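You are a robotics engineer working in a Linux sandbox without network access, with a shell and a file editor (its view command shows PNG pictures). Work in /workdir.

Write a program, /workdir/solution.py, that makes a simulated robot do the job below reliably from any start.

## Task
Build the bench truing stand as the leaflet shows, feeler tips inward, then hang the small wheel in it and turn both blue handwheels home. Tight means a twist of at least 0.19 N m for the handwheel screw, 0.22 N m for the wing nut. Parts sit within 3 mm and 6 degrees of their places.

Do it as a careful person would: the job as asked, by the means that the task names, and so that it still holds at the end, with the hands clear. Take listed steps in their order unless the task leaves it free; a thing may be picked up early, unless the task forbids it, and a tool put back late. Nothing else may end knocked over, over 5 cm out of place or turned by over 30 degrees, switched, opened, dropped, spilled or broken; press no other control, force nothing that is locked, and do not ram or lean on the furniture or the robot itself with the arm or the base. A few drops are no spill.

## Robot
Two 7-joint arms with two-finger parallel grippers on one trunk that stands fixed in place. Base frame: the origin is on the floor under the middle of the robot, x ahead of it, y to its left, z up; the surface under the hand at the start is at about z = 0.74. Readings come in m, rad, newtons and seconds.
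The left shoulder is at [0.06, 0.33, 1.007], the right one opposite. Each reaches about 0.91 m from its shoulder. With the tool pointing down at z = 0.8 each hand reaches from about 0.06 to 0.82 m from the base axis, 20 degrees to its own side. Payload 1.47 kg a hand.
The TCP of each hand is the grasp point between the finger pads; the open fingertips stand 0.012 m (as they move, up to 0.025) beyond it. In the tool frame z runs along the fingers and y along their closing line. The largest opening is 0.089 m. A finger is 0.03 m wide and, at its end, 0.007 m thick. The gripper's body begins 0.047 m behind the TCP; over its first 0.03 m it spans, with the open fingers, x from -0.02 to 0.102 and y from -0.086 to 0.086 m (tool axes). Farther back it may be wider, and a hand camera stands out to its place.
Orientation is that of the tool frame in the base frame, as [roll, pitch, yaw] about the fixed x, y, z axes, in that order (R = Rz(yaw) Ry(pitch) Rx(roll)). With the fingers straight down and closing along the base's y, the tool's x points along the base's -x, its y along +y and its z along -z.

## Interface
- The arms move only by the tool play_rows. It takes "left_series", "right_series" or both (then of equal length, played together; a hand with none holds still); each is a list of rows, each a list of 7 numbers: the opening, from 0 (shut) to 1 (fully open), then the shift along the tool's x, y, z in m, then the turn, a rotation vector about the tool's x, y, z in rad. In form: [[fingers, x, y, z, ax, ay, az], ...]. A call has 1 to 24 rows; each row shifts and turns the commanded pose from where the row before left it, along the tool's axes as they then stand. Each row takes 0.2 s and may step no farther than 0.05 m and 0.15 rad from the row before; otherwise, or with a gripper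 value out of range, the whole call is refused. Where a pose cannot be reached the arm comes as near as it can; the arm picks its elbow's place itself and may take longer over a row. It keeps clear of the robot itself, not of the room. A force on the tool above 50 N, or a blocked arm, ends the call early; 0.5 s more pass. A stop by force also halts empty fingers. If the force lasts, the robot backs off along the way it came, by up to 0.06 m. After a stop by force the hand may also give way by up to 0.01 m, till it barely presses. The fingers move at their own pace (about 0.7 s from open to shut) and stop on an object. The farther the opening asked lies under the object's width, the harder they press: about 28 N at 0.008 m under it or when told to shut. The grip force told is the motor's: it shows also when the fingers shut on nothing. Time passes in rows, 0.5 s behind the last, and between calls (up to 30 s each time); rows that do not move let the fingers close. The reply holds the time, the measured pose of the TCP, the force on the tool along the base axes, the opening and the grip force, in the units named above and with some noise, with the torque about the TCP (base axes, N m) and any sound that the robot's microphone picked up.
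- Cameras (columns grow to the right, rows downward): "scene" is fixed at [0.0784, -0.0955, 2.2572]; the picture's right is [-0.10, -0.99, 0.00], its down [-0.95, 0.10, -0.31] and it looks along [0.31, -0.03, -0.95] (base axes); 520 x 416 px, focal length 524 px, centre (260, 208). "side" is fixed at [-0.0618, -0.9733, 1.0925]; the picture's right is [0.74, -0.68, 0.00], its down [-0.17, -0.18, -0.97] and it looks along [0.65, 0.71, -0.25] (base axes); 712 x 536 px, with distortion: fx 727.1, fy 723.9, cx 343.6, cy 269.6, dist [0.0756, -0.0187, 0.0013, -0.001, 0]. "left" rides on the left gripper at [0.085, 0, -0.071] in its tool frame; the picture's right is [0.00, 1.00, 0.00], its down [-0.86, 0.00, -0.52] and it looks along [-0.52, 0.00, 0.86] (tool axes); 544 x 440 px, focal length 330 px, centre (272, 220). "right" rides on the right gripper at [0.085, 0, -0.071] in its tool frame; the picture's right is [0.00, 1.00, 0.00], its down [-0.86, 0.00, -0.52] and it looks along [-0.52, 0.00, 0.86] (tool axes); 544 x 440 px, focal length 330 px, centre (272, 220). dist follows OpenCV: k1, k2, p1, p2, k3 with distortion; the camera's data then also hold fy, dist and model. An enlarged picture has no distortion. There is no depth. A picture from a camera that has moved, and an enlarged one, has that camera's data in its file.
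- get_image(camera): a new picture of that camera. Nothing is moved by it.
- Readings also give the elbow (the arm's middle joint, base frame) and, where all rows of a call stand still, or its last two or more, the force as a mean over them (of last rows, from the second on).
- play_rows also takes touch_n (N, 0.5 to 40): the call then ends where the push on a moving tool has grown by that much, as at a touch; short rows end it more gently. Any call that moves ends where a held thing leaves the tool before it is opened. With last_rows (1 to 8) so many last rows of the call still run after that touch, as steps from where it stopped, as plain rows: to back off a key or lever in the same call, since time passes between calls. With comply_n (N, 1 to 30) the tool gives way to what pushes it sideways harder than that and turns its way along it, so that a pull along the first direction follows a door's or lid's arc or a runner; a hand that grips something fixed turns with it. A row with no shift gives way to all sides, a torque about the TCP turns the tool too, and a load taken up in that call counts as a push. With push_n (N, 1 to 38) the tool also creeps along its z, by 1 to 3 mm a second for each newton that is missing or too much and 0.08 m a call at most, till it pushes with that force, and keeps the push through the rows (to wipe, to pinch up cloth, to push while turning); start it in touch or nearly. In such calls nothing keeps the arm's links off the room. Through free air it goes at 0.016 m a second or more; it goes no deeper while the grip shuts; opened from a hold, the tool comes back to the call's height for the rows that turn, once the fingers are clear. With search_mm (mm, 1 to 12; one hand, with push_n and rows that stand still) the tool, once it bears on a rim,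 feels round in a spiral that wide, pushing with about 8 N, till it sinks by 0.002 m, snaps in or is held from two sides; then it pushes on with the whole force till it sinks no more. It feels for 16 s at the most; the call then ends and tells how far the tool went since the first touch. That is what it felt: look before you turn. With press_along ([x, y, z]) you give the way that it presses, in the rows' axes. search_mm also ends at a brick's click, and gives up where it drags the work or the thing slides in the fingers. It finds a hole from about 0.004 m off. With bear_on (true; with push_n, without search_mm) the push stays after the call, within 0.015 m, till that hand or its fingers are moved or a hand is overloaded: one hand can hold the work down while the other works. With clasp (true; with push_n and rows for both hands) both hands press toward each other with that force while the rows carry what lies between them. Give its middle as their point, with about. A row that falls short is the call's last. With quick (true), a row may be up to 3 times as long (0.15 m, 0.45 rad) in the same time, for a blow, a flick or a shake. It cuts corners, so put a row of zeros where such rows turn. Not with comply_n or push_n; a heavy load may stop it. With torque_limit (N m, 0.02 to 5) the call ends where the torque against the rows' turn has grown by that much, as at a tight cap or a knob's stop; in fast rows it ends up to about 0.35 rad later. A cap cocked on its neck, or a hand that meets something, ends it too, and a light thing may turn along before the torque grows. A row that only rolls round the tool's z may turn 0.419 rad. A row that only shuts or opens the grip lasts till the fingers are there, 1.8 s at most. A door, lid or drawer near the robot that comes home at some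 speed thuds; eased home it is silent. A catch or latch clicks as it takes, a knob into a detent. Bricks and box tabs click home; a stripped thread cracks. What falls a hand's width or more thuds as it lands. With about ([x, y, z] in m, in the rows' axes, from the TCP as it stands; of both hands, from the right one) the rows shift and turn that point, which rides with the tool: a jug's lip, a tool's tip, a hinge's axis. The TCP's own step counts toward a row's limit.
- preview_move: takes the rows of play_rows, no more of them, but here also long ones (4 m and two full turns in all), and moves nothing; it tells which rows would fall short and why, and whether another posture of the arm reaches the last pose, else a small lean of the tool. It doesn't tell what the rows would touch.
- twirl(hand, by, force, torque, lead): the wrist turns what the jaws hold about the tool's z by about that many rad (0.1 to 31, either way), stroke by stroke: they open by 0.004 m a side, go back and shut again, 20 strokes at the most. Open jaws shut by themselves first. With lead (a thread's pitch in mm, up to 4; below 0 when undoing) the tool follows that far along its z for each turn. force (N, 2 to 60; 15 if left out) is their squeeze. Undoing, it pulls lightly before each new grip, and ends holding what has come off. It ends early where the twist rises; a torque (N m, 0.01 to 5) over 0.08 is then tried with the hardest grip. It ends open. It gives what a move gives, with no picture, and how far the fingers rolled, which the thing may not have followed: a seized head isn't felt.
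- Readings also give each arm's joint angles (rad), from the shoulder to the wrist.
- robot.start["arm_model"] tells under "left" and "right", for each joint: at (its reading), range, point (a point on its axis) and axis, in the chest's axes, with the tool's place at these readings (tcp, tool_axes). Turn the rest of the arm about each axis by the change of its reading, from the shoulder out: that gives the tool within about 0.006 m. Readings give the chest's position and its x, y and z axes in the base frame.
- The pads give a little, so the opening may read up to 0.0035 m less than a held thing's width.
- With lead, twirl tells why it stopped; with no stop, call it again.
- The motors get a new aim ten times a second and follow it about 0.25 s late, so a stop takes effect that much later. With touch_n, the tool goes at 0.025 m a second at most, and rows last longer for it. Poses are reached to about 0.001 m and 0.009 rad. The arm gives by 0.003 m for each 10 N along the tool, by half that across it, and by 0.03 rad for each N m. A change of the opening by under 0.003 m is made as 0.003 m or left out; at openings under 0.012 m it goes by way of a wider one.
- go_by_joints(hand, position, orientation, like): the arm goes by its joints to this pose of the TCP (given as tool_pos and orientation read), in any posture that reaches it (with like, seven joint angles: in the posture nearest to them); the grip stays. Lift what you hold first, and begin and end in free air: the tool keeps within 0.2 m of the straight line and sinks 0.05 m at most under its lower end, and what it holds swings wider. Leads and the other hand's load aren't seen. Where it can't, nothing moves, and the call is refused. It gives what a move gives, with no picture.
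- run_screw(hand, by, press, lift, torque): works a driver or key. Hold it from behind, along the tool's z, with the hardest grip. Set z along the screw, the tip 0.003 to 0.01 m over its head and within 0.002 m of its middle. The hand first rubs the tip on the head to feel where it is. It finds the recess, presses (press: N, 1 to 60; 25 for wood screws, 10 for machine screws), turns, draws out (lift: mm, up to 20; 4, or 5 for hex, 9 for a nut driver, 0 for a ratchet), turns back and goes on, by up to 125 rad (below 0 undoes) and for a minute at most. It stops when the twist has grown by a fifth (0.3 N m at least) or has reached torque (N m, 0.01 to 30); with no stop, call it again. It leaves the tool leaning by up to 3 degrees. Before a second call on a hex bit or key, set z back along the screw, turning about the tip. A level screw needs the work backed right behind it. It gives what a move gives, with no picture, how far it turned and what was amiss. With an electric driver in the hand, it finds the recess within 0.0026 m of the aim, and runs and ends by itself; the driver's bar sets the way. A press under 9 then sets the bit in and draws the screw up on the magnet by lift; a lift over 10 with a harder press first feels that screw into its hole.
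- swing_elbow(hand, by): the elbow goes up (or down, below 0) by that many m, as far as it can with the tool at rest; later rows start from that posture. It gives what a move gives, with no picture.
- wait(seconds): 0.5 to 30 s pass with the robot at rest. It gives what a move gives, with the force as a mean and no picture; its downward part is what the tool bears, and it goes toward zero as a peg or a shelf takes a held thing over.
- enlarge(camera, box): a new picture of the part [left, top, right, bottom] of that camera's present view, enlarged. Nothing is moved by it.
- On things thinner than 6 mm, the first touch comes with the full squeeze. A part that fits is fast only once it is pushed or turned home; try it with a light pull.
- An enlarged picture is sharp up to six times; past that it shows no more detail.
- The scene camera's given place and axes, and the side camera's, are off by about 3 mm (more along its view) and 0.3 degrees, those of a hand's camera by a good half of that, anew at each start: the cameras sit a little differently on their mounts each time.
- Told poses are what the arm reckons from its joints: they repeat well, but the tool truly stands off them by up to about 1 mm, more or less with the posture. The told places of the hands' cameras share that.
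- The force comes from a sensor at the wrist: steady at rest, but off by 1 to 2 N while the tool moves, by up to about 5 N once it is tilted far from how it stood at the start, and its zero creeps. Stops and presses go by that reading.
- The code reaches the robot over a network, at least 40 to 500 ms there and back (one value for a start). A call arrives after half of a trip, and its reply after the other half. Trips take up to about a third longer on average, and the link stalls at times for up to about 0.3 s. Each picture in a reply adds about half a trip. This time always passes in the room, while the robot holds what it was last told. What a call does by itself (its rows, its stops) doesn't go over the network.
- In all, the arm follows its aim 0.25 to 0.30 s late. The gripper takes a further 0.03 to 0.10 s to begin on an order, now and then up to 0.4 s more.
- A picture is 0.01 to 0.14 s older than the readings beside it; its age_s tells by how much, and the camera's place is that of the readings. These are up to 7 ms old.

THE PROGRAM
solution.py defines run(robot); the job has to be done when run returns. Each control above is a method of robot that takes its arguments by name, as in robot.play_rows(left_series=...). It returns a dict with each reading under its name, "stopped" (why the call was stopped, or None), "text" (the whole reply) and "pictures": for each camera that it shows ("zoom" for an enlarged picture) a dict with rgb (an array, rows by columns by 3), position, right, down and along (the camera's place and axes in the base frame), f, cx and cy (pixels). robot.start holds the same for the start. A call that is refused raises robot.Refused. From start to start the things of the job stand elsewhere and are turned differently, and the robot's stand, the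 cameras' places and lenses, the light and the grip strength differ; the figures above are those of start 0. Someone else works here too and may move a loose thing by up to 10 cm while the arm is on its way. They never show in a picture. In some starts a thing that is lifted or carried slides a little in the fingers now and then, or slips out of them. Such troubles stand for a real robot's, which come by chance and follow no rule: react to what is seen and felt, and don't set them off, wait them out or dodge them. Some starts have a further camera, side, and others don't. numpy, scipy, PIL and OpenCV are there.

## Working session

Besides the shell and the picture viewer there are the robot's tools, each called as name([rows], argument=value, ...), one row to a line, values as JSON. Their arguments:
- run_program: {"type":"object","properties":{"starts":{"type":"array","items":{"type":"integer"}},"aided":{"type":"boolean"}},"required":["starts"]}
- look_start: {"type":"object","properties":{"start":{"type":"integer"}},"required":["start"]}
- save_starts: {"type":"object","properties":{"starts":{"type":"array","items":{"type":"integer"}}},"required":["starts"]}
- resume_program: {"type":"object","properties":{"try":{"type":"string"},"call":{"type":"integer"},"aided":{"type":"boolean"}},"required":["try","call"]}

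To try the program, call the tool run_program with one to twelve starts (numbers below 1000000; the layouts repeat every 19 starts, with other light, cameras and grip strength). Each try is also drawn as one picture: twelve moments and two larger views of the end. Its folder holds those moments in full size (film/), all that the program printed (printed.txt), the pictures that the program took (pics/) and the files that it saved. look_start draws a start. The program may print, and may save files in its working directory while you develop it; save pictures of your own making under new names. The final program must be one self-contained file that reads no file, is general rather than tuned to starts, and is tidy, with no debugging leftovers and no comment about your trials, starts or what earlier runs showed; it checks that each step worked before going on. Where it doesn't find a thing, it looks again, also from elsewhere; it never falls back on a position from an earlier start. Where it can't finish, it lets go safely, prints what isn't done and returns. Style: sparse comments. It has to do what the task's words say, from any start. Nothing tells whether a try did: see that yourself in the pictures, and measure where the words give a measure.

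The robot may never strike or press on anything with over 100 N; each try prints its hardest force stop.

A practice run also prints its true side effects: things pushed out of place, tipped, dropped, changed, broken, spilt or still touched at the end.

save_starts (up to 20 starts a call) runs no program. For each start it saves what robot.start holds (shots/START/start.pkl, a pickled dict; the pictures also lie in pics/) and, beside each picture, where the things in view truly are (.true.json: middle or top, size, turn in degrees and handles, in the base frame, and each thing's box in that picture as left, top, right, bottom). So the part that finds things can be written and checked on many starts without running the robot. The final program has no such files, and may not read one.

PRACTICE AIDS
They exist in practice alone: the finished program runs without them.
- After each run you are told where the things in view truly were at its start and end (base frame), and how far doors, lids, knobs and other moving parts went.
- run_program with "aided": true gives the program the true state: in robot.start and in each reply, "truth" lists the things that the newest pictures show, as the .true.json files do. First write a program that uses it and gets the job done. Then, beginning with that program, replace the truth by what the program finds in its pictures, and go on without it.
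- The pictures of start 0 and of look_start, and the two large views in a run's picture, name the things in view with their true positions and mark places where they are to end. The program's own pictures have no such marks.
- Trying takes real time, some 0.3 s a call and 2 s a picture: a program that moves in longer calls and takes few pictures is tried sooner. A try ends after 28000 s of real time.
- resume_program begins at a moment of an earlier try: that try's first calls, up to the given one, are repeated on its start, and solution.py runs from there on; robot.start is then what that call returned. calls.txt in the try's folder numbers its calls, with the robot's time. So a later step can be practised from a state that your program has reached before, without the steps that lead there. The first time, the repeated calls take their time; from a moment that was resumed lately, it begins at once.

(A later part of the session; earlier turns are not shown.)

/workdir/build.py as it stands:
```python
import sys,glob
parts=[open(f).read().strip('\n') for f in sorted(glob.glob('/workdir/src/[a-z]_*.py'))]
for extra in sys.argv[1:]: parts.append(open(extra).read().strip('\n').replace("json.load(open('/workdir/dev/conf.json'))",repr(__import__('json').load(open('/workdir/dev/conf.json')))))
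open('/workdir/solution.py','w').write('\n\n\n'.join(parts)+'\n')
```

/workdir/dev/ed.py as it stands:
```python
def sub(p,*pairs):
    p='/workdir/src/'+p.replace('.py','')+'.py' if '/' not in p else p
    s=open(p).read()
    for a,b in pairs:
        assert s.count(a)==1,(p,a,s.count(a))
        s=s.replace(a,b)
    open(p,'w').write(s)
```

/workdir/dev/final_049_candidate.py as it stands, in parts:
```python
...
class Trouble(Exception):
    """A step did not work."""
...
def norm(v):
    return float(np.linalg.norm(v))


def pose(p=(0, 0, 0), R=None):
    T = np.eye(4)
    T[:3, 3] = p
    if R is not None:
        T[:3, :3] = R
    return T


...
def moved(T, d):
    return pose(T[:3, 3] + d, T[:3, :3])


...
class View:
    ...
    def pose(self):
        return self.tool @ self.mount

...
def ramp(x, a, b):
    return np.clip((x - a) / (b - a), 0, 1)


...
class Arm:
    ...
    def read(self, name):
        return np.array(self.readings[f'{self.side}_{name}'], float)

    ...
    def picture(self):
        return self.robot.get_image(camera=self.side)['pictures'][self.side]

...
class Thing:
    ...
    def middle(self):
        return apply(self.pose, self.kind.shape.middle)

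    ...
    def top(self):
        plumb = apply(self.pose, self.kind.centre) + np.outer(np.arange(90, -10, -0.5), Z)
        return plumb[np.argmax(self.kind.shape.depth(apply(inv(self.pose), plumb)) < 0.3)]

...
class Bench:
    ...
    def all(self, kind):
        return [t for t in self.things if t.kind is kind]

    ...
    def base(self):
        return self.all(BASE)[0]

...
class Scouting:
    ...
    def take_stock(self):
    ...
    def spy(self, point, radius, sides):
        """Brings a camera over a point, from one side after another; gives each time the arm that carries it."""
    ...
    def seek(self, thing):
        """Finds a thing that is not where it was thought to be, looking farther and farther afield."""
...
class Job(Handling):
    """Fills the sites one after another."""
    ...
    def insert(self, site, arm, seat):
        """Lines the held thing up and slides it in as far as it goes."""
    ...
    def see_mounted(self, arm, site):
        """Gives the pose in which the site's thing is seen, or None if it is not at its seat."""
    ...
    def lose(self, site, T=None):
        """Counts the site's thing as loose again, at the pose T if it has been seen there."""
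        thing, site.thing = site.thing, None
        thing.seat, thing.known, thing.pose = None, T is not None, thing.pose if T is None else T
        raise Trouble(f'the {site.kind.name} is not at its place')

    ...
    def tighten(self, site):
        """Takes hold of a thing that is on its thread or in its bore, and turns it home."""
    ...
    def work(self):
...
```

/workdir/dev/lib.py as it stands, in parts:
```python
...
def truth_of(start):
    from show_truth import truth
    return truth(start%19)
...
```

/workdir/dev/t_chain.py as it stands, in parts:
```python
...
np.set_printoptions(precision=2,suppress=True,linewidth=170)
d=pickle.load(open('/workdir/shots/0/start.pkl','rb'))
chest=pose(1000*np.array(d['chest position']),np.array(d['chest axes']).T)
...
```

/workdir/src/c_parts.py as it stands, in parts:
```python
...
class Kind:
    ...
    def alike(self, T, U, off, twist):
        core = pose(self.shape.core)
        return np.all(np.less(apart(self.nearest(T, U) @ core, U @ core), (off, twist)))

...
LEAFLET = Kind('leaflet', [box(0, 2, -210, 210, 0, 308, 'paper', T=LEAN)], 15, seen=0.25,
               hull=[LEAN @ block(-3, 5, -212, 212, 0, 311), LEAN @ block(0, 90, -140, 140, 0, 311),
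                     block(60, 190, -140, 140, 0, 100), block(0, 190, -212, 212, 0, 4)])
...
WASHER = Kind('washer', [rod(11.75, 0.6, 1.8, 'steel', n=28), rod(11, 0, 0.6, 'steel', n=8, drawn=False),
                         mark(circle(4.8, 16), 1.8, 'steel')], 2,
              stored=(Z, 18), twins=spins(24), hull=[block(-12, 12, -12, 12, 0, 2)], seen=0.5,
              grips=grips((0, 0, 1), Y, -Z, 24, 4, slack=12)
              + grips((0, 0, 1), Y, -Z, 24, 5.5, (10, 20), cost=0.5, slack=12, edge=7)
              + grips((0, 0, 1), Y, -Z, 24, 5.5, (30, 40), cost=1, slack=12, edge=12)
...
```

View /tmp/m.png

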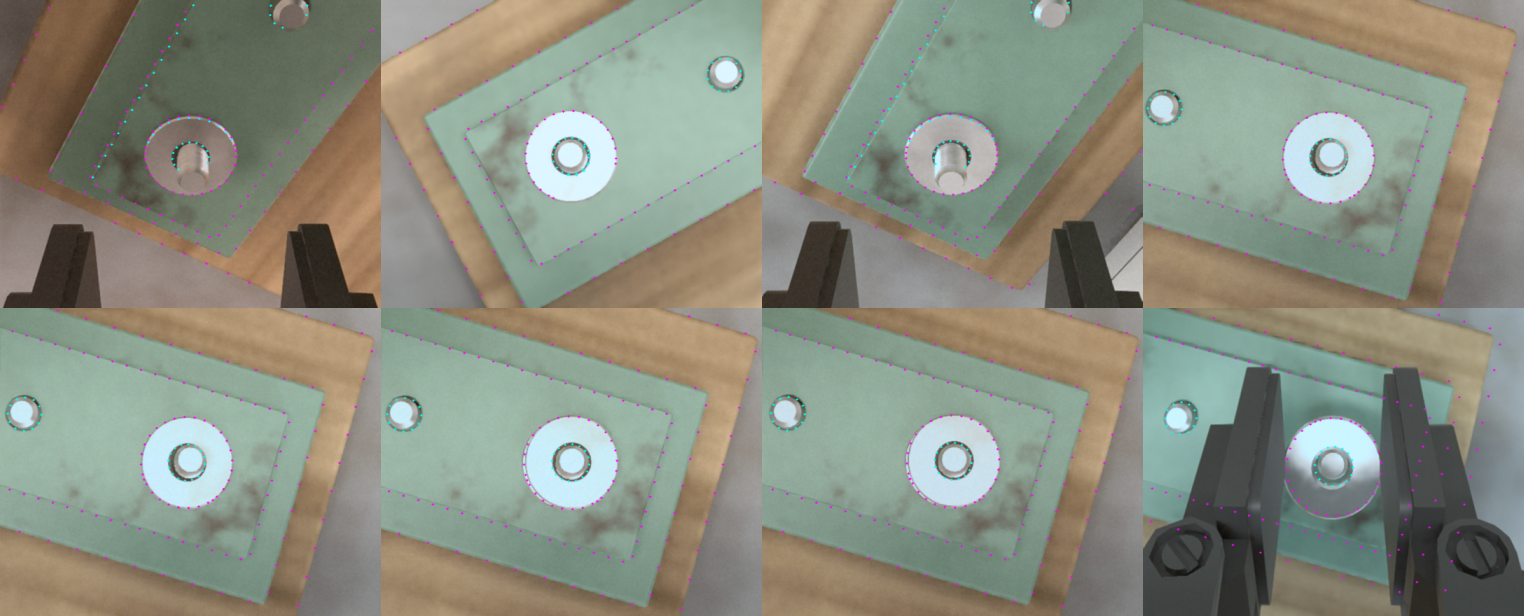

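```bash
cd /workdir/dev && python3 - <<'EOF'
import re,glob
low=[];top=[];odd=[]
for f in sorted(glob.glob('/workdir/runs/04[0-8]_start*/log.txt')+glob.glob('/workdir/runs/03[5-9]_start*/log.txt')):
    site=None; seq=[]
    for l in open(f):
        m=re.match(r'\[(\d+) \d+s\] === site (\S+)',l)
        if m and m[2]!='trouble': site=int(m[2])
        m=re.match(r'\[(\d+) \d+s\] mounted (\S+) (\S+)',l)
        if m and site in(3,4,5): seq.append((site,int(m[1]),float(m[2]),float(m[3])))
    for s in (3,4,5):
        q=[x for x in seq if x[0]==s]
        if len(q)==2 and q[1][1]-q[0][1]<15: low.append(q[0][2]); top.append(q[1][2])
        if any(x[2]<0.42 or x[3]>2.5 for x in q): odd.append((f.split('/')[-2],q))
print(len(top),'low',sorted(low)[:12],'top',sorted(top)[:25])
for o in odd: print(o)
EOF
grep -n "^def coverage" -A22 ../src/d_*.py | cut -d- -f3-; grep -n "^def open_part" -A14 ../src/d_*.py | cut -d- -f3-;  grep -n "^def colour_map" -A26 ../src/d_*.py | cut -d- -f3-; sed -n 137,160p ../src/d_vision.py
```

```text
../src/d_wfit.py:139:def coverage(shape, T, views, free, about=False):
    """The share of the thing's main colour that the pictures show where it is due, or else round about it."""
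    due = (silhouette(shape, T, view.project, view.size, shape.colour) for view in views)
    due = [(cv2.dilate(d, np.ones((15, 15))) * (d == 0) > 0 if about else d == 2) * f for d, f in zip(due, free)]
    return sum(np.sum(d * view.likeness(shape.colour)) for d, view in zip(due, views)) / (sum(map(np.sum, due)) + 1)


def fill(shape, T, usual, view):
    """How much of its colour a held thing at T explains, against the area that it shows in its usual pose."""
    free = 1 - np.bitwise_or(*(silhouette(s, view.tool @ at, view.project, view.size) for s, at in fingers(view.gap)))
    due, area = ((silhouette(shape, U, view.project, view.size, shape.colour) == 2) & (free > 0) for U in (T, usual))
    return np.sum(view.likeness(shape.colour)[due] - 0.4) / (area.sum() + 200)


def borne_out(shape, T, view, marked):
    """The share of the marked edge points that the picture bears out."""
    i, outline = visible_edges(shape, T, view, view.blocks)
    i, outline = i[marked[i]], outline[marked[i]]
    if len(i) < 4:
        return 0.0
    P, _, miss, strength, _ = match_edges(shape, T, view, i, outline, 0.8)
    return np.sum(strength * (np.abs(miss) < 0.6 * view.scale(P[0]))) / (len(i) + 4)

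../src/d_wfit.py:130:def open_part(view, others, colour):
    """1 where the picture shows neither the fingers nor a known thing that could pass for this colour."""
    mask = np.bitwise_or(*(silhouette(shape, T, view.project, view.size) for shape, T in view.blocks))
    for shape, T in others:
        for shade in {colour, 'paper'} & set(shape.colours):
            mask |= silhouette(shape, T, view.project, view.size, shade) // 2
    return np.float32(1 - cv2.dilate(mask, np.ones((3, 3), np.uint8)))


def coverage(shape, T, views, free, about=False):
    """The share of the thing's main colour that the pictures show where it is due, or else round about it."""
    due = (silhouette(shape, T, view.project, view.size, shape.colour) for view in views)
    due = [(cv2.dilate(d, np.ones((15, 15))) * (d == 0) > 0 if about else d == 2) * f for d, f in zip(due, free)]
    return sum(np.sum(d * view.likeness(shape.colour)) for d, view in zip(due, views)) / (sum(map(np.sum, due)) + 1)

../src/d_vision.py:67:def colour_map(image, colour):
    """How much each pixel looks like that material, from 0 to 1; the bench's grey is about 128."""
    r, g, b = np.log(np.moveaxis(image, 2, 0) + 6)
    if colour == 'green':
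        return ramp(g - r, 0.06, 0.18) * ramp(g - b, -0.05, 0.05)
    if colour == 'red':
        return ramp((r - g) - np.abs(g - b), 0.2, 0.5)
    if colour == 'blue':
        return ramp(b - r, 0.25, 0.45) * ramp(b - g, 0.0, 0.1)
    if colour == 'brass':
        return ramp((g - b) - (r - g), 0.3, 0.55) * ramp(r - g, 0.0, 0.1)
    if colour == 'wood':
        return ramp(r - b, 0.2, 0.4) * ramp(r - g, 0.6, 0.45) * ramp(r - g, 0.05, 0.12)
    if colour == 'black':
        return ramp(np.maximum(np.maximum(r, g), b), 4.65, 4.25) * ramp(np.abs(r - b), 0.6, 0.35)
    if colour == 'paper':
        return ramp(g, 4.95, 5.2) * ramp(r - b, 0.4, 0.25)
    if colour == 'steel':
        return ramp(np.abs(r - b), 0.4, 0.2) * ramp(g - r, 0.18, 0.06) * ramp(g, 3.9, 4.3)
    return np.ones_like(g)


def share_of(colour, view, points):
    uv = view.project(points)
    return float(np.mean(sample(view.likeness(colour), uv[None]) * view.inside(uv)))


    sigma = max(reach * scale, 1.0)
    pitch = max(0.5, sigma / 6)
    k = int(2.2 * sigma / pitch) + 6
    steps = np.arange(-k, k + 1) * pitch
    line = uv[:, None] + steps[None, :, None] * normal[:, None]
    profile = sum(sample(view.image, line + s * along[:, None]) for s in (-1.5, 0, 1.5)) / 3
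    w = max(1, int(round(1 / pitch)))
    change = np.zeros(profile.shape[:2], np.float32)
    a, b = profile[:, 2 * w:], profile[:, :-2 * w]
    change[:, w:-w] = np.linalg.norm(a - b, axis=2) / (np.linalg.norm(a + b, axis=2) / 2 + 60)
    own = np.empty_like(change)
    for colour in set(shape.colours[i]):
        rows = shape.colours[i] == colour
        own[rows] = sample(view.likeness(colour), line[rows])
    far = max(1, int(round(2 / pitch)))
    within, without = np.roll(own, far, 1), np.roll(own, -far, 1)
    plain = (outline == 2) & ~np.isin(shape.colours[i], ('any', 'steel'))
    fits = np.where(outline[:, None], (0.15 + 0.85 * within) * (1 - 0.6 * without * plain[:, None]),
                    0.05 + 0.35 * np.maximum(within, without))
    fits[outline == 1] *= 0.7
    strength = change ** 2 / (change ** 2 + 0.05 ** 2) * fits * view.inside(line, 1)
    peak = (change >= np.roll(change, 1, 1)) & (change > np.roll(change, -1, 1))
    peak[:, :far + 1] = peak[:, -far - 1:] = False
    best = np.argmax(peak * strength * np.sqrt(change) * np.exp(-0.5 * (steps / sigma) ** 2), 1)Traceback (most recent call last):
  File "<stdin>", line 7, in <module>
ValueError: invalid literal for int() with base 10: 'pre'
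```

```bash
cd /workdir/dev && python3 - <<'EOF'
import re,glob
low=[];top=[];odd=[]
for f in sorted(glob.glob('/workdir/runs/04[0-8]_start*/log.txt')+glob.glob('/workdir/runs/03[5-9]_start*/log.txt')):
    site=None; seq=[]
    for l in open(f):
        m=re.match(r'\[(\d+) \d+s\] === site (\d+)',l)
        if m: site=int(m[2])
        m=re.match(r'\[(\d+) \d+s\] mounted (\S+) (\S+)',l)
        if m and site in(3,4,5): seq.append((site,int(m[1]),float(m[2]),float(m[3])))
    for s in (3,4,5):
        q=[x for x in seq if x[0]==s]
        if len(q)==2 and q[1][1]-q[0][1]<15: low.append(q[0][2]); top.append(q[1][2])
        if any(x[2]<0.45 or x[3]>2.5 for x in q): odd.append((f.split('/')[-2],q))
print(len(top),'low',sorted(low)[:12],'\ntop',sorted(top)[:25])
for o in odd: print(o)
EOF
```

```text
41 low [0.64, 0.67, 0.68, 0.69, 0.7, 0.7, 0.7, 0.71, 0.71, 0.71, 0.72, 0.72] 
top [0.55, 0.69, 0.69, 0.69, 0.69, 0.69, 0.69, 0.69, 0.7, 0.7, 0.7, 0.7, 0.7, 0.7, 0.7, 0.7, 0.7, 0.7, 0.71, 0.71, 0.71, 0.71, 0.71, 0.71, 0.71]
('041_start108', [(3, 138, 0.74, 2.53), (3, 150, 0.69, 1.07)])
```

```bash
cd /workdir/dev && python3 - <<'EOF'
import sys; sys.path.insert(0,'.')
from ed import sub
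import cv2,numpy as np
im=cv2.imread('/workdir/runs/051_start197/pics/192_zoom.png')[:,:,::-1]
print('washer raw',np.median(im[170:190,240:290].reshape(-1,3),0),'foot raw',np.median(im[150:200,100:150].reshape(-1,3),0))
sub('d_vision',("""        self.image = cv2.GaussianBlur(np.asarray(picture['rgb'], np.float32), (0, 0), 0.6) / np.float32(white)
""","""        raw = cv2.GaussianBlur(np.asarray(picture['rgb'], np.float32), (0, 0), 0.6)
        image = raw / np.float32(white)
        clipped = np.float32(ramp(raw, 235, 248))  # in glare a channel runs out, which would tint white things
        self.image = image + clipped * (image.max(2, keepdims=True) - image)
"""))
EOF
echo "print(Rt.white,L.white)" >> t_197.py; python3 t_197.py | cut -c1-160; cat t_stock2.py | head -40; ls stock2 | head -50 | tr '\n' ' '; cat par.sh
```

```text
washer raw [255. 230. 200.] foot raw [182. 173. 128.]
[0 0s] pegs [0.89 0.88 0.84 0.04 0.03 0.03]
[0 0s] stock [] 787.12 [('bas', 441, -54, 763), ('lea', 656, -50, 873), ('tra', 523, -462, 754), ('gau', 326, -518, 751), ('upr', 539, 243, 823), ('upr', 549, -
pic 148 left [ 44.62 -74.49 141.71]
stand 0.35 [ 1.77 -1.39  1.45] -0.11
mounted 0.72 1.28 0.00 [ 1.36 -1.04  2.7 ] 0.96
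 -> True
pic 157 left [-20.     2.09 247.65]
stand 0.54 [-1.62  1.72 -0.44] 0.12
mounted 0.70 0.77 0.00 [ 0.76  0.05 -1.76] 0.04
 -> True
pic 188 right [-100.33  308.78  156.51]
stand 0.49 [ 0.65 -0.72 -0.53] 0.01
mounted 0.75 0.36 0.00 [-0.28  0.62  0.61] 0.69
 -> True
pic 192 right [-19.05   0.29 249.03]
stand 0.51 [-0.62  0.13 -0.19] -0.15
mounted 0.71 0.74 0.00 [ 0.11  0.57 -1.76] 0.07
 -> True
pic 193 right [-18.53   0.15 248.69]
stand 0.51 [-0.06 -0.   -0.21] -0.02
mounted 0.71 0.81 0.00 [ 0.14  0.58 -1.93] 0.06
 -> True
pic 386 right [-19.27  -0.05 249.71]
stand 0.49 [ 0.15  0.05 -0.15] -0.01
mounted 0.76 0.69 0.00 [ 0.73 -0.05 -0.5 ] 0.08
 -> True
pic 387 right [-19.42  -0.1  249.65]
stand 0.50 [-0.    0.01 -0.09] -0.00
mounted 0.76 0.68 0.00 [ 0.71 -0.05 -0.48] 0.05
 -> True
pic 467 right [ 13.88   4.69 156.59]
stand 0.24 [-0.18  0.93 -2.76] -0.24
mounted 0.68 5.79 0.00 [-0.31  1.16 14.41] 0.57
 -> False
[1.33 1.03 0.86] [1.19 1.04 0.91]
exec(open('/workdir/dev/lib.py').read()); exec(open('/workdir/dev/rec.py').read(),globals())
NAMES={'base':'stand base','upright':'stand upright','gauge bar':'gauge bar','washer':'stud washer','wing nut':'wing nut','feeler':'rim feeler','handwheel':'handwheel screw','wheel':'small spoked wheel'}
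def restock(run):
    S=load_shots(run); job=job_of(run+'/state_0_*'); arms={a.side:a for a in job.arms}; job.bench=Bench()
    n0=int(glob.glob('/workdir/runs/'+run+'/state_0_*')[0].split('_')[-1][:-4]); S=[s for s in S if s['n']<=n0]
    rounds=[S[:7],S[7:]]
    for a in job.arms: a.readings[a.side+'_finger_gap']=0.0888
    job.overview=lambda st:[(arms[s['cam']],s['pic']) for s in rounds.pop(0)]
    globals()['note']=lambda *a,**k:None
    job.take_stock(); return job
if __name__=='__main__':
  for run in sys.argv[1:]:
    t=time.time(); job=restock(run); B=job.bench; tr=truth_of(int(run.split('start')[1])); o=[]
    for n,N in NAMES.items():
        for x in tr:
            if x['name']==N:
                d=min([t.middle-1000*np.array(x['centre']) for t in B.things if t.kind.name==n]+[np.full(3,999)],key=norm)
                if norm(d)>3.9: o.append('%s(%.0f %.0f %.0f)'%(n[:5],*d))
    print(run,'%.0fs'%(time.time()-t),'base yaw %.0f'%np.degrees(yaw_of(B.base.pose[:3,0])),'OFF',' '.join(o),flush=True)
    pickle.dump(([(t.kind.name,t.pose) for t in B.things],B.back),open('/workdir/dev/stock2/%s.pkl'%run,'wb'))
025_start14.pkl 025_start15.pkl 025_start16.pkl 025_start17.pkl 025_start18.pkl 025_start19.pkl 025_start25.pkl 025_start31.pkl 037_start48.pkl 037_start52.pkl 038_start58.pkl 038_start60.pkl 038_start62.pkl 038_start63.pkl 038_start65.pkl 038_start73.pkl S=$1; shift; A=$(echo $@ | tr ' ' '\n' | awk 'NR%2'); B=$(echo $@ | tr ' ' '\n' | awk 'NR%2==0'); export OMP_NUM_THREADS=1 OPENBLAS_NUM_THREADS=1
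python3 /workdir/dev/$S $A > /tmp/o1 2>&1 & python3 /workdir/dev/$S $B > /tmp/o2 2>&1; wait; cat /tmp/o1 /tmp/o2
```

```bash
cd /workdir/dev && python3 - <<'EOF'
import sys; sys.path.insert(0,'.')
from ed import sub
sub('i_job',
('''    def check_washer(self, arm, site):
        """Makes sure that it lies round its stud; from one side alone it might as well be leaning on it."""
        thing, bench = site.thing, self.bench
        low = self.see_mounted(arm, site) is not None
        arm = next(self.spy(thing.middle - 20 * Z, 0, ((-20, 0), (-60, 0))), arm)
        T = self.see_mounted(arm, site)
        if T is None or not low:
''','''    def see_from(self, site, sides):
        """Like `see_mounted`, from one side after another till the thing is seen."""
        looks = (self.see_mounted(arm, site) for arm in self.spy(site.thing.middle - 20 * Z, 0, sides))
        return next((T for T in looks if T is not None), None)

    def check_washer(self, site, aslant=False):
        """Makes sure that it lies round its stud; from one side alone it might as well be leaning on it."""
        thing, bench = site.thing, self.bench
        aslant = aslant or self.see_from(site, ((-130, 0), (-60, 120), (-60, -120))) is not None
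        T = self.see_from(site, ((-20, 0), (-60, 0), (-40, 40)))
        if T is None or not aslant:
            arm = min(self.arms, key=lambda a: a.parked)
'''),
('''        thing.seat = moved(thing.seat, off @ bench.base.pose[:3, :3])
''','''        thing.seat, site.done = moved(thing.seat, off @ bench.base.pose[:3, :3]), True
'''),
('''        if kind is WASHER:
            self.check_washer(arm, site)
        elif self.see_mounted(arm, site) is None:
            self.lose(site)
''','''        seen = self.see_mounted(arm, site) is not None
        if kind is WASHER:
            return self.check_washer(site, seen)
        if not seen:
            self.lose(site)
'''),
('''            self.tighten(site)
        else:
            self.lose(site)
''','''            self.tighten(site)
        elif site.kind is WASHER:
            self.check_washer(site)
        else:
            self.lose(site)
'''),
('''            if not thing.known:
                self.seek(thing)
        for thing in sorted(''','''            if not thing.known:
                self.seek(thing)
            if kind is WASHER and kind.alike(thing.pose, bench.base.pose @ site.rest, 4, 0.15):
                site.thing, thing.seat = thing, site.rest
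                raise Trouble('the washer seems to be at its place after all')
        for thing in sorted('''),
)
sub('c_parts',("        self.thing, self.done = None, False\n","        self.rest, self.thing, self.done = moved(seat, -drop * Z), None, False\n"))
EOF
grep -n "def ramp" -A3 ../src/*.py; grep -n "def apart" -A3 ../src/*.py; grep -n "self.round" ../src/c_parts.py
cat > t_stock3.py <<'EOF'
import sys; OLD=sys.argv[1]=='old'
src=open('/workdir/dev/lib.py').read()
exec(src.replace('/workdir/src/','/workdir/dev/src_bak_051/') if OLD else src); exec(open('/workdir/dev/rec.py').read(),globals())
note=lambda *a,**k:None
NAMES={'base':'stand base','upright':'stand upright','gauge bar':'gauge bar','washer':'stud washer','wing nut':'wing nut','feeler':'rim feeler','handwheel':'handwheel screw','wheel':'small spoked wheel'}
st=pickle.load(open('/workdir/shots/0/start.pkl','rb'))
def pic(f):
    p=json.load(open(f[:-3]+'json')); p['rgb']=cv2.imread(f)[:,:,::-1].copy(); return p
for run in sys.argv[2:]:
    D='/workdir/runs/'+run+'/pics/'
    fs=sorted(glob.glob(D+'*.png'),key=lambda f:int(f.split('/')[-1].split('_')[0])); fs=[f for f in fs if '/000_' not in f]
    fs=list(itertools.takewhile(lambda f:'zoom' not in f,fs))
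    class R: Refused=Exception
    r=R(); r.start={**st,'pictures':{h:pic(D+'000_%s.png'%h) for h in('left','right')}}
    job=Job(r); arms={a.side:a for a in job.arms}; rounds=[fs[:7],fs[7:]]
    job.overview=lambda s:[(arms[f.split('_')[-1][:-4]],pic(f)) for f in rounds.pop(0)]
    job.take_stock(); B=job.bench; tr=truth_of(int(run.split('start')[1])); o=[]
    for n,N in NAMES.items():
        for x in tr:
            if x['name']==N:
                d=min([t.middle-1000*np.array(x['centre']) for t in B.things if t.kind.name==n]+[np.full(3,999)],key=norm)
                if norm(d)>3.9: o.append('%s(%.0f %.0f %.0f)'%(n[:5],*d))
    print(run,'n',len(B.things),'back %.0f'%B.back,'leaf',[t.middle[:2].round() for t in B.all(LEAFLET)],'OFF',' '.join(o),flush=True)
EOF
R=$(cd ../runs; ls -d 051_start* 047_start*); export OMP_NUM_THREADS=1 OPENBLAS_NUM_THREADS=1
timeout 570 python3 t_stock3.py old $R > /tmp/o1 2>&1 & timeout 570 python3 t_stock3.py new $R > /tmp/o2 2>&1; wait; paste -d'\n' /tmp/o1 /tmp/o2 | sed 's/array//' | cut -c1-150
```

```text
../src/d_vision.py:63:def ramp(x, a, b):
../src/d_vision.py-64-    return np.clip((x - a) / (b - a), 0, 1)
../src/d_vision.py-65-
../src/d_vision.py-66-
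../src/a_head.py:124:def apart(A, B):
../src/a_head.py-125-    return norm(A[:3, 3] - B[:3, 3]), norm(rotvec(A[:3, :3].T @ B[:3, :3]))
../src/a_head.py-126-
9:        self.stored, self.lift, self.sway, self.round = stored, lift, sway, len(twins) > 2
17:                      if self.round or room(g.pose @ hand_hull(g.width + g.slack), self.hull).min() > 0]
24:        return T @ turn(Z, np.arctan2(R[1, 0] - R[0, 1], R[0, 0] + R[1, 1])) if self.round else T
28:        if self.round and abs(T[2, 2]) < 0.97:
047_start114 n 20 back 893 leaf [([ 784., -108.])] OFF 
047_start114 n 20 back 893 leaf [([ 784., -108.])] OFF 
047_start115 n 20 back 736 leaf [([579.,  91.])] OFF 
047_start115 n 20 back 736 leaf [([579.,  91.])] OFF 
047_start117 n 20 back 793 leaf [([666.,  25.])] OFF handw(6 -1 -0)
047_start117 n 20 back 793 leaf [([666.,  25.])] OFF handw(6 -1 -0)
047_start118 n 20 back 787 leaf [([640., 110.])] OFF 
047_start118 n 20 back 787 leaf [([640., 110.])] OFF 
047_start119 n 19 back 788 leaf [([657.,  -9.])] OFF wing (-261 43 -0)
047_start119 n 19 back 788 leaf [([657.,  -9.])] OFF wing (-261 43 -0)
047_start120 n 20 back 838 leaf [([733.,  91.])] OFF 
047_start120 n 20 back 838 leaf [([733.,  91.])] OFF 
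047_start123 n 20 back 839 leaf [([734.,  89.])] OFF 
047_start123 n 20 back 839 leaf [([734.,  89.])] OFF 
047_start124 n 20 back 893 leaf [([784., -11.])] OFF 
047_start124 n 20 back 893 leaf [([784., -11.])] OFF 
047_start127 n 20 back 787 leaf [([662., -25.])] OFF 
047_start127 n 20 back 787 leaf [([662., -25.])] OFF 
047_start128 n 20 back 738 leaf [([601.,   8.])] OFF 
047_start128 n 20 back 738 leaf [([601.,   8.])] OFF 
047_start129 n 20 back 888 leaf [([777.,  68.])] OFF 
047_start129 n 20 back 888 leaf [([777.,  68.])] OFF 
047_start131 n 20 back 788 leaf [([679.,  76.])] OFF 
047_start131 n 20 back 788 leaf [([679.,  76.])] OFF wheel(5 4 -0)
051_start190 n 20 back 893 leaf [([ 784., -109.])] OFF 
051_start190 n 20 back 893 leaf [([ 784., -109.])] OFF 
051_start192 n 20 back 845 leaf [([718., 127.])] OFF 
051_start192 n 20 back 845 leaf [([718., 127.])] OFF 
051_start194 n 20 back 787 leaf [([640., 110.])] OFF handw(-3 2 -0)
051_start194 n 20 back 787 leaf [([640., 110.])] OFF handw(-3 2 -0)
051_start197 n 20 back 793 leaf [([656., -50.])] OFF 
051_start197 n 20 back 787 leaf [([656., -50.])] OFF 
051_start198 n 20 back 754 leaf [([627.,  49.])] OFF 
051_start198 n 20 back 754 leaf [([627.,  49.])] OFF 
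051_start199 n 19 back 840 leaf [([734.,  90.])] OFF wing (81 167 -0)
051_start199 n 19 back 840 leaf [([734.,  90.])] OFF wing (81 167 -0)
051_start201 n 20 back 786 leaf [([669.,  48.])] OFF 
051_start201 n 20 back 786 leaf [([669.,  48.])] OFF 
051_start202 n 20 back 893 leaf [([784.,  41.])] OFF 
051_start202 n 20 back 893 leaf [([784.,  41.])] OFF 
051_start204 n 20 back 738 leaf [([602.,   8.])] OFF 
051_start204 n 20 back 738 leaf [([602.,   8.])] OFF 
051_start206 n 19 back 789 leaf [([658.,  35.])] OFF wing (-124 25 10) handw(-7 -1 -0)
051_start206 n 19 back 789 leaf [([658.,  35.])] OFF wing (-124 25 10) handw(5 1 -0)
051_start207 n 20 back 787 leaf [([678.,  74.])] OFF 
051_start207 n 20 back 787 leaf [([678.,  74.])] OFF 
051_start208 n 20 back 790 leaf [([661.,  98.])] OFF 
051_start208 n 20 back 790 leaf [([661.,  98.])] OFF 
```

```bash
cd /workdir/dev && python3 - <<'EOF'
import sys; sys.path.insert(0,'.')
from ed import sub
sub('i_job',
('''            if kind is WASHER and kind.alike(thing.pose, bench.base.pose @ site.rest, 4, 0.15):
                site.thing, thing.seat = thing, site.rest
''','''            if kind is WASHER and site.rechecks < 2 and kind.alike(thing.pose, bench.base.pose @ site.rest, 4, 0.15):
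                site.thing, thing.seat, site.rechecks = thing, site.rest, site.rechecks + 1
'''))
sub('c_parts',("        self.rest, self.thing, self.done = moved(seat, -drop * Z), None, False\n","        self.rest, self.thing, self.done, self.rechecks = moved(seat, -drop * Z), None, False, 0\n"))
EOF
cat > x15.py <<'EOF'
real=job.see_mounted; count=[0]
def fake(arm,site):
    T=real(arm,site); count[0]+=1
    note('look',count[0],arm.side,T is not None)
    return None if count[0]<=8 else T
job.see_mounted=fake
job.work()
EOF
ls ../runs/048_start140/state_[3-6]_*; f=$(ls ../runs/048_start140/state_4_* | sed 's#../runs/##'); echo "{\"state\":\"$f\",\"until\":6,\"cap\":6,\"script\":\"x15.py\"}" > conf.json; cat conf.json; cd .. && python3 build.py dev/rec.py
```

```text
../runs/048_start140/state_3_96.pkl
../runs/048_start140/state_4_135.pkl
../runs/048_start140/state_5_166.pkl
../runs/048_start140/state_6_198.pkl
{"state":"048_start140/state_4_135.pkl","until":6,"cap":6,"script":"x15.py"}
```

resume_program(try="048_start140", call=135, aided=true)

```text
start 140: the program ran to its end; ended at 534 s after 125 calls; force stops 0; side effects: none; picture: runs/052_start140/film.png
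truly, at the start (base frame, m): stand base middle [0.442, -0.053, 0.762], turned -90.0 degrees; stand upright middle [0.549, -0.324, 0.823], turned -4.0 degrees; stand upright middle [0.54, 0.243, 0.823], turned 3.0 degrees; stud washer middle [0.612, -0.449, 0.759], turned -100.0 degrees; stud washer middle [0.558, -0.44, 0.759], turned -100.0 degrees; stud washer middle [0.504, -0.43, 0.759], turned -100.0 degrees; gauge bar middle [0.325, -0.517, 0.751], turned -9.0 degrees; rim feeler middle [0.431, -0.474, 0.785], turned -10.0 degrees; rim feeler middle [0.441, -0.418, 0.785], turned -10.0 degrees; small spoked wheel middle [0.563, 0.372, 0.858], turned -162.0 degrees; wing nut middle [0.685, -0.504, 0.748], turned -20.0 degrees; wing nut middle [0.449, -0.291, 0.748], turned -69.0 degrees; wing nut middle [0.711, -0.45, 0.748], turned 11.0 degrees; handwheel screw middle [0.342, -0.379, 0.773], turned -151.0 degrees; handwheel screw middle [0.352, 0.21, 0.773], turned -1.0 degrees; wing nut board middle [0.523, -0.462, 0.754], turned -100.0 degrees
truly, at the end (base frame, m): stand base middle [0.442, -0.053, 0.762], turned -90.0 degrees; stand upright middle [0.502, -0.163, 0.849], turned -98.0 degrees; stand upright middle [0.502, 0.056, 0.849], turned 98.0 degrees; stud washer middle [0.362, -0.053, 0.773], turned -89.0 degrees; stud washer middle [0.502, -0.204, 0.773], turned -134.0 degrees; stud washer middle [0.503, 0.097, 0.773], turned -150.0 degrees; gauge bar middle [0.4, -0.054, 0.777], turned -90.0 degrees; rim feeler middle [0.431, -0.473, 0.785], turned -10.0 degrees; rim feeler middle [0.441, -0.418, 0.785], turned -10.0 degrees; small spoked wheel middle [0.563, 0.372, 0.858], turned -162.0 degrees; wing nut middle [0.685, -0.504, 0.748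], turned -20.0 degrees; wing nut middle [0.449, -0.291, 0.748], turned -69.0 degrees; wing nut middle [0.711, -0.45, 0.748], turned 11.0 degrees; handwheel screw middle [0.342, -0.379, 0.773], turned -151.0 degrees; handwheel screw middle [0.352, 0.21, 0.773], turned -1.0 degrees; screw cradle middle [0.354, 0.216, 0.758], turned 82.0 degrees
Trying again: the washer is not at its place.
Trying again: the washer seems to be at its place after all.
```

```bash
cd /workdir && cp dev/final_047.py solution.py; ./lg 052:140 130 400 120
```

```text
135 resumed 288.70 288.70; === site 4; plan washer right 0 True; 
140 relocate washer 0.69 (-0.3 0.8 0) 0.00 ERR (-0.6 -0 -0.1); 
149 gripped washer 23.20 (-0 -0.6 0.5) (-0.7 -0.1 0); 
152 held 0.76 0.68 (-0.8 -0.3 0) (-0 0.1 -0); stand 0.52 (0.6 1.2 0.3) 0.05; aim (1.3 1.8 0.8) ERR (-0.7 -0.3 -0.8) B (-0.2 0.4 1.4); 
154 held 0.74 0.66 (0 -0.2 0) (0 0.1 -0); stand 0.53 (-0.2 -0.3 -0) 0.08; aim (-0.1 -0.4 -0.3) ERR (-0.3 -0.5 -0.3) B (-0.7 -0.1 1); 
161 in 6.48 (-0.1 -0.3 6.5) (-0.2 0 0.1); 
162 row 2 (right hand): sank; felt -3.02 (-0.3 -0.6 -3) (-0.3 -0.2 0.6); 
165 stand 0.44 (-0.8 -0.6 -0.8) -0.24; mounted 0.74 1.14 0.00 (1.2 1.4 2.2) 1.28 ERR (0.3 1 1.2); look 1 right True; 
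172 stand 0.50 (-0.4 -0.3 -0.6) -0.09; mounted 0.61 0.53 0.00 (0.6 0.3 -0.2) 1.14 ERR (-0.7 -0.3 -0.9); look 2 left True; 
181 stand 0.54 (0.5 1.1 0.2) 0.09; mounted 0.61 0.47 0.00 (0.7 -0.4 -0.8) 0.60 ERR (-0.1 0 -0.7); look 3 right True; 
184 stand 0.51 (0.4 -0.7 -0.6) -0.05; mounted 0.62 0.64 0.00 (0.7 0.7 -0.5) 0.31 ERR (0.4 0.4 -1.2); look 4 right True; 
187 stand 0.50 (-0.1 0.1 -0.1) 0.19; mounted 0.71 0.73 0.00 (0.6 0.4 -1.7) 0.06 ERR (0.1 0.2 -1.9); look 5 right True; 
189 stand 0.55 (-0.2 0.1 -0.4) -0.12; mounted 0.64 0.71 0.00 (0.9 0.4 -1.1) 0.14 ERR (0.2 0.4 -1.7); look 6 right True; 
191 stand 0.53 (0.2 -0 -0.1) 0.12; mounted 0.65 0.63 0.00 (0.7 0 -1.4) 0.22 ERR (0.3 -0 -1.5); look 7 right True; 
192 leaning 0.38 (3.4 0.6 9.9) (0.7 0.3 0.6); TROUBLE the washer is not at its place; === site trouble; 
205 drag False False (12.5 -21.6 0) (1 0.5 -5.5); 
214 seek washer (518 -224 782) [(((502 -204 773)), ((-0 -0 1)))]; TROUBLE the washer seems to be at its place after all; === site trouble; 
223 stand 0.49 (-0.2 -0.6 -0.7) 0.07; mounted 0.60 0.33 0.00 (0.4 -0.3 -0.4) 1.02 ERR (-0.3 0.1 -1.2); look 8 left True; 
231 stand 0.53 (0.5 0.1 -1.2) -0.19; mounted 0.73 0.55 0.00 (0.5 -0.7 -0.4) 0.40 ERR (0.3 -0.2 -1.8); look 9 right True; 
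233 stand 0.52 (-0.4 0.3 0.1) -0.03; mounted 0.70 0.68 0.00 (0.6 -0.3 -1.6) 0.07 ERR (-0 0.4 -1.6); look 10 right True; === site 5; plan washer right 0 True; 
236 relocate washer 0.69 (-0.2 0.8 0) 0.00 ERR (-0.4 0.1 -0.1); 
242 gripped washer 23.20 (-0.5 -0 -0.2) (-0.5 0.3 0.3); 
247 held 0.77 0.63 (-0.9 -0.5 -0) (0 0 0); stand 0.65 (0.3 -0.6 0.2) 0.26; aim (0.5 0.4 0.1) ERR (0 -0.8 -0.1) B (-0.2 -0.4 1.2); 
249 held 0.79 0.68 (-0.1 0 0) (-0 0.1 0); stand 0.71 (-0.1 0.1 0.6) 0.02; aim (-0.1 0.2 0.4) ERR (-0.4 -0.7 -0.9) B (-0.3 -0.3 1.6); 
254 in -1.18 (0.1 0.4 -1.2) (-0.6 0.2 0.1); 
257 stand 0.67 (-0 -0.1 0.3) -0.06; mounted 0.76 1.08 0.00 (-0.6 2.1 1.7) 0.93 ERR (-0.9 1.4 1.9); look 11 right True; 
260 stand 0.76 (-0.4 -0.1 0.6) -0.28; mounted 0.77 0.89 0.00 (0.1 0.9 -0.9) 0.15 ERR (-0.6 0.1 -0.5); look 12 right True; === site 6; 
```

```bash
cd /workdir && echo '{}' > dev/conf.json && python3 final.py && cp solution.py dev/final_053.py && diff dev/final_047.py solution.py; grep -n -E "open\(|pickle|note\(|checkpoint|truth|imwrite" solution.py
```

```text
2454 lines
unused def run
undefined []
521c521
<         self.thing, self.done = None, False
---
>         self.rest, self.thing, self.done, self.rechecks = moved(seat, -drop * Z), None, False, 0
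546c546,549
<         self.image = cv2.GaussianBlur(np.asarray(picture['rgb'], np.float32), (0, 0), 0.6) / np.float32(white)
---
>         raw = cv2.GaussianBlur(np.asarray(picture['rgb'], np.float32), (0, 0), 0.6)
>         image = raw / np.float32(white)
>         clipped = np.float32(ramp(raw, 235, 248))  # in glare a channel runs out, which would tint white things
>         self.image = image + clipped * (image.max(2, keepdims=True) - image)
2147a2151,2153
>             if kind is WASHER and site.rechecks < 2 and kind.alike(thing.pose, bench.base.pose @ site.rest, 4, 0.15):
>                 site.thing, thing.seat, site.rechecks = thing, site.rest, site.rechecks + 1
>                 raise Trouble('the washer seems to be at its place after all')
2302c2308,2313
<     def check_washer(self, arm, site):
---
>     def see_from(self, site, sides):
>         """Like `see_mounted`, from one side after another till the thing is seen."""
>         looks = (self.see_mounted(arm, site) for arm in self.spy(site.thing.middle - 20 * Z, 0, sides))
>         return next((T for T in looks if T is not None), None)
> 
>     def check_washer(self, site, aslant=False):
2305,2308c2316,2319
<         low = self.see_mounted(arm, site) is not None
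<         arm = next(self.spy(thing.middle - 20 * Z, 0, ((-20, 0), (-60, 0))), arm)
<         T = self.see_mounted(arm, site)
<         if T is None or not low:
---
>         aslant = aslant or self.see_from(site, ((-130, 0), (-60, 120), (-60, -120))) is not None
>         T = self.see_from(site, ((-20, 0), (-60, 0), (-40, 40)))
>         if T is None or not aslant:
>             arm = min(self.arms, key=lambda a: a.parked)
2314c2325
<         thing.seat = moved(thing.seat, off @ bench.base.pose[:3, :3])
---
>         thing.seat, site.done = moved(thing.seat, off @ bench.base.pose[:3, :3]), True
2374a2386
>         seen = self.see_mounted(arm, site) is not None
2376,2377c2388,2389
<             self.check_washer(arm, site)
<         elif self.see_mounted(arm, site) is None:
---
>             return self.check_washer(site, seen)
>         if not seen:
2399a2412,2413
>         elif site.kind is WASHER:
>             self.check_washer(site)
```

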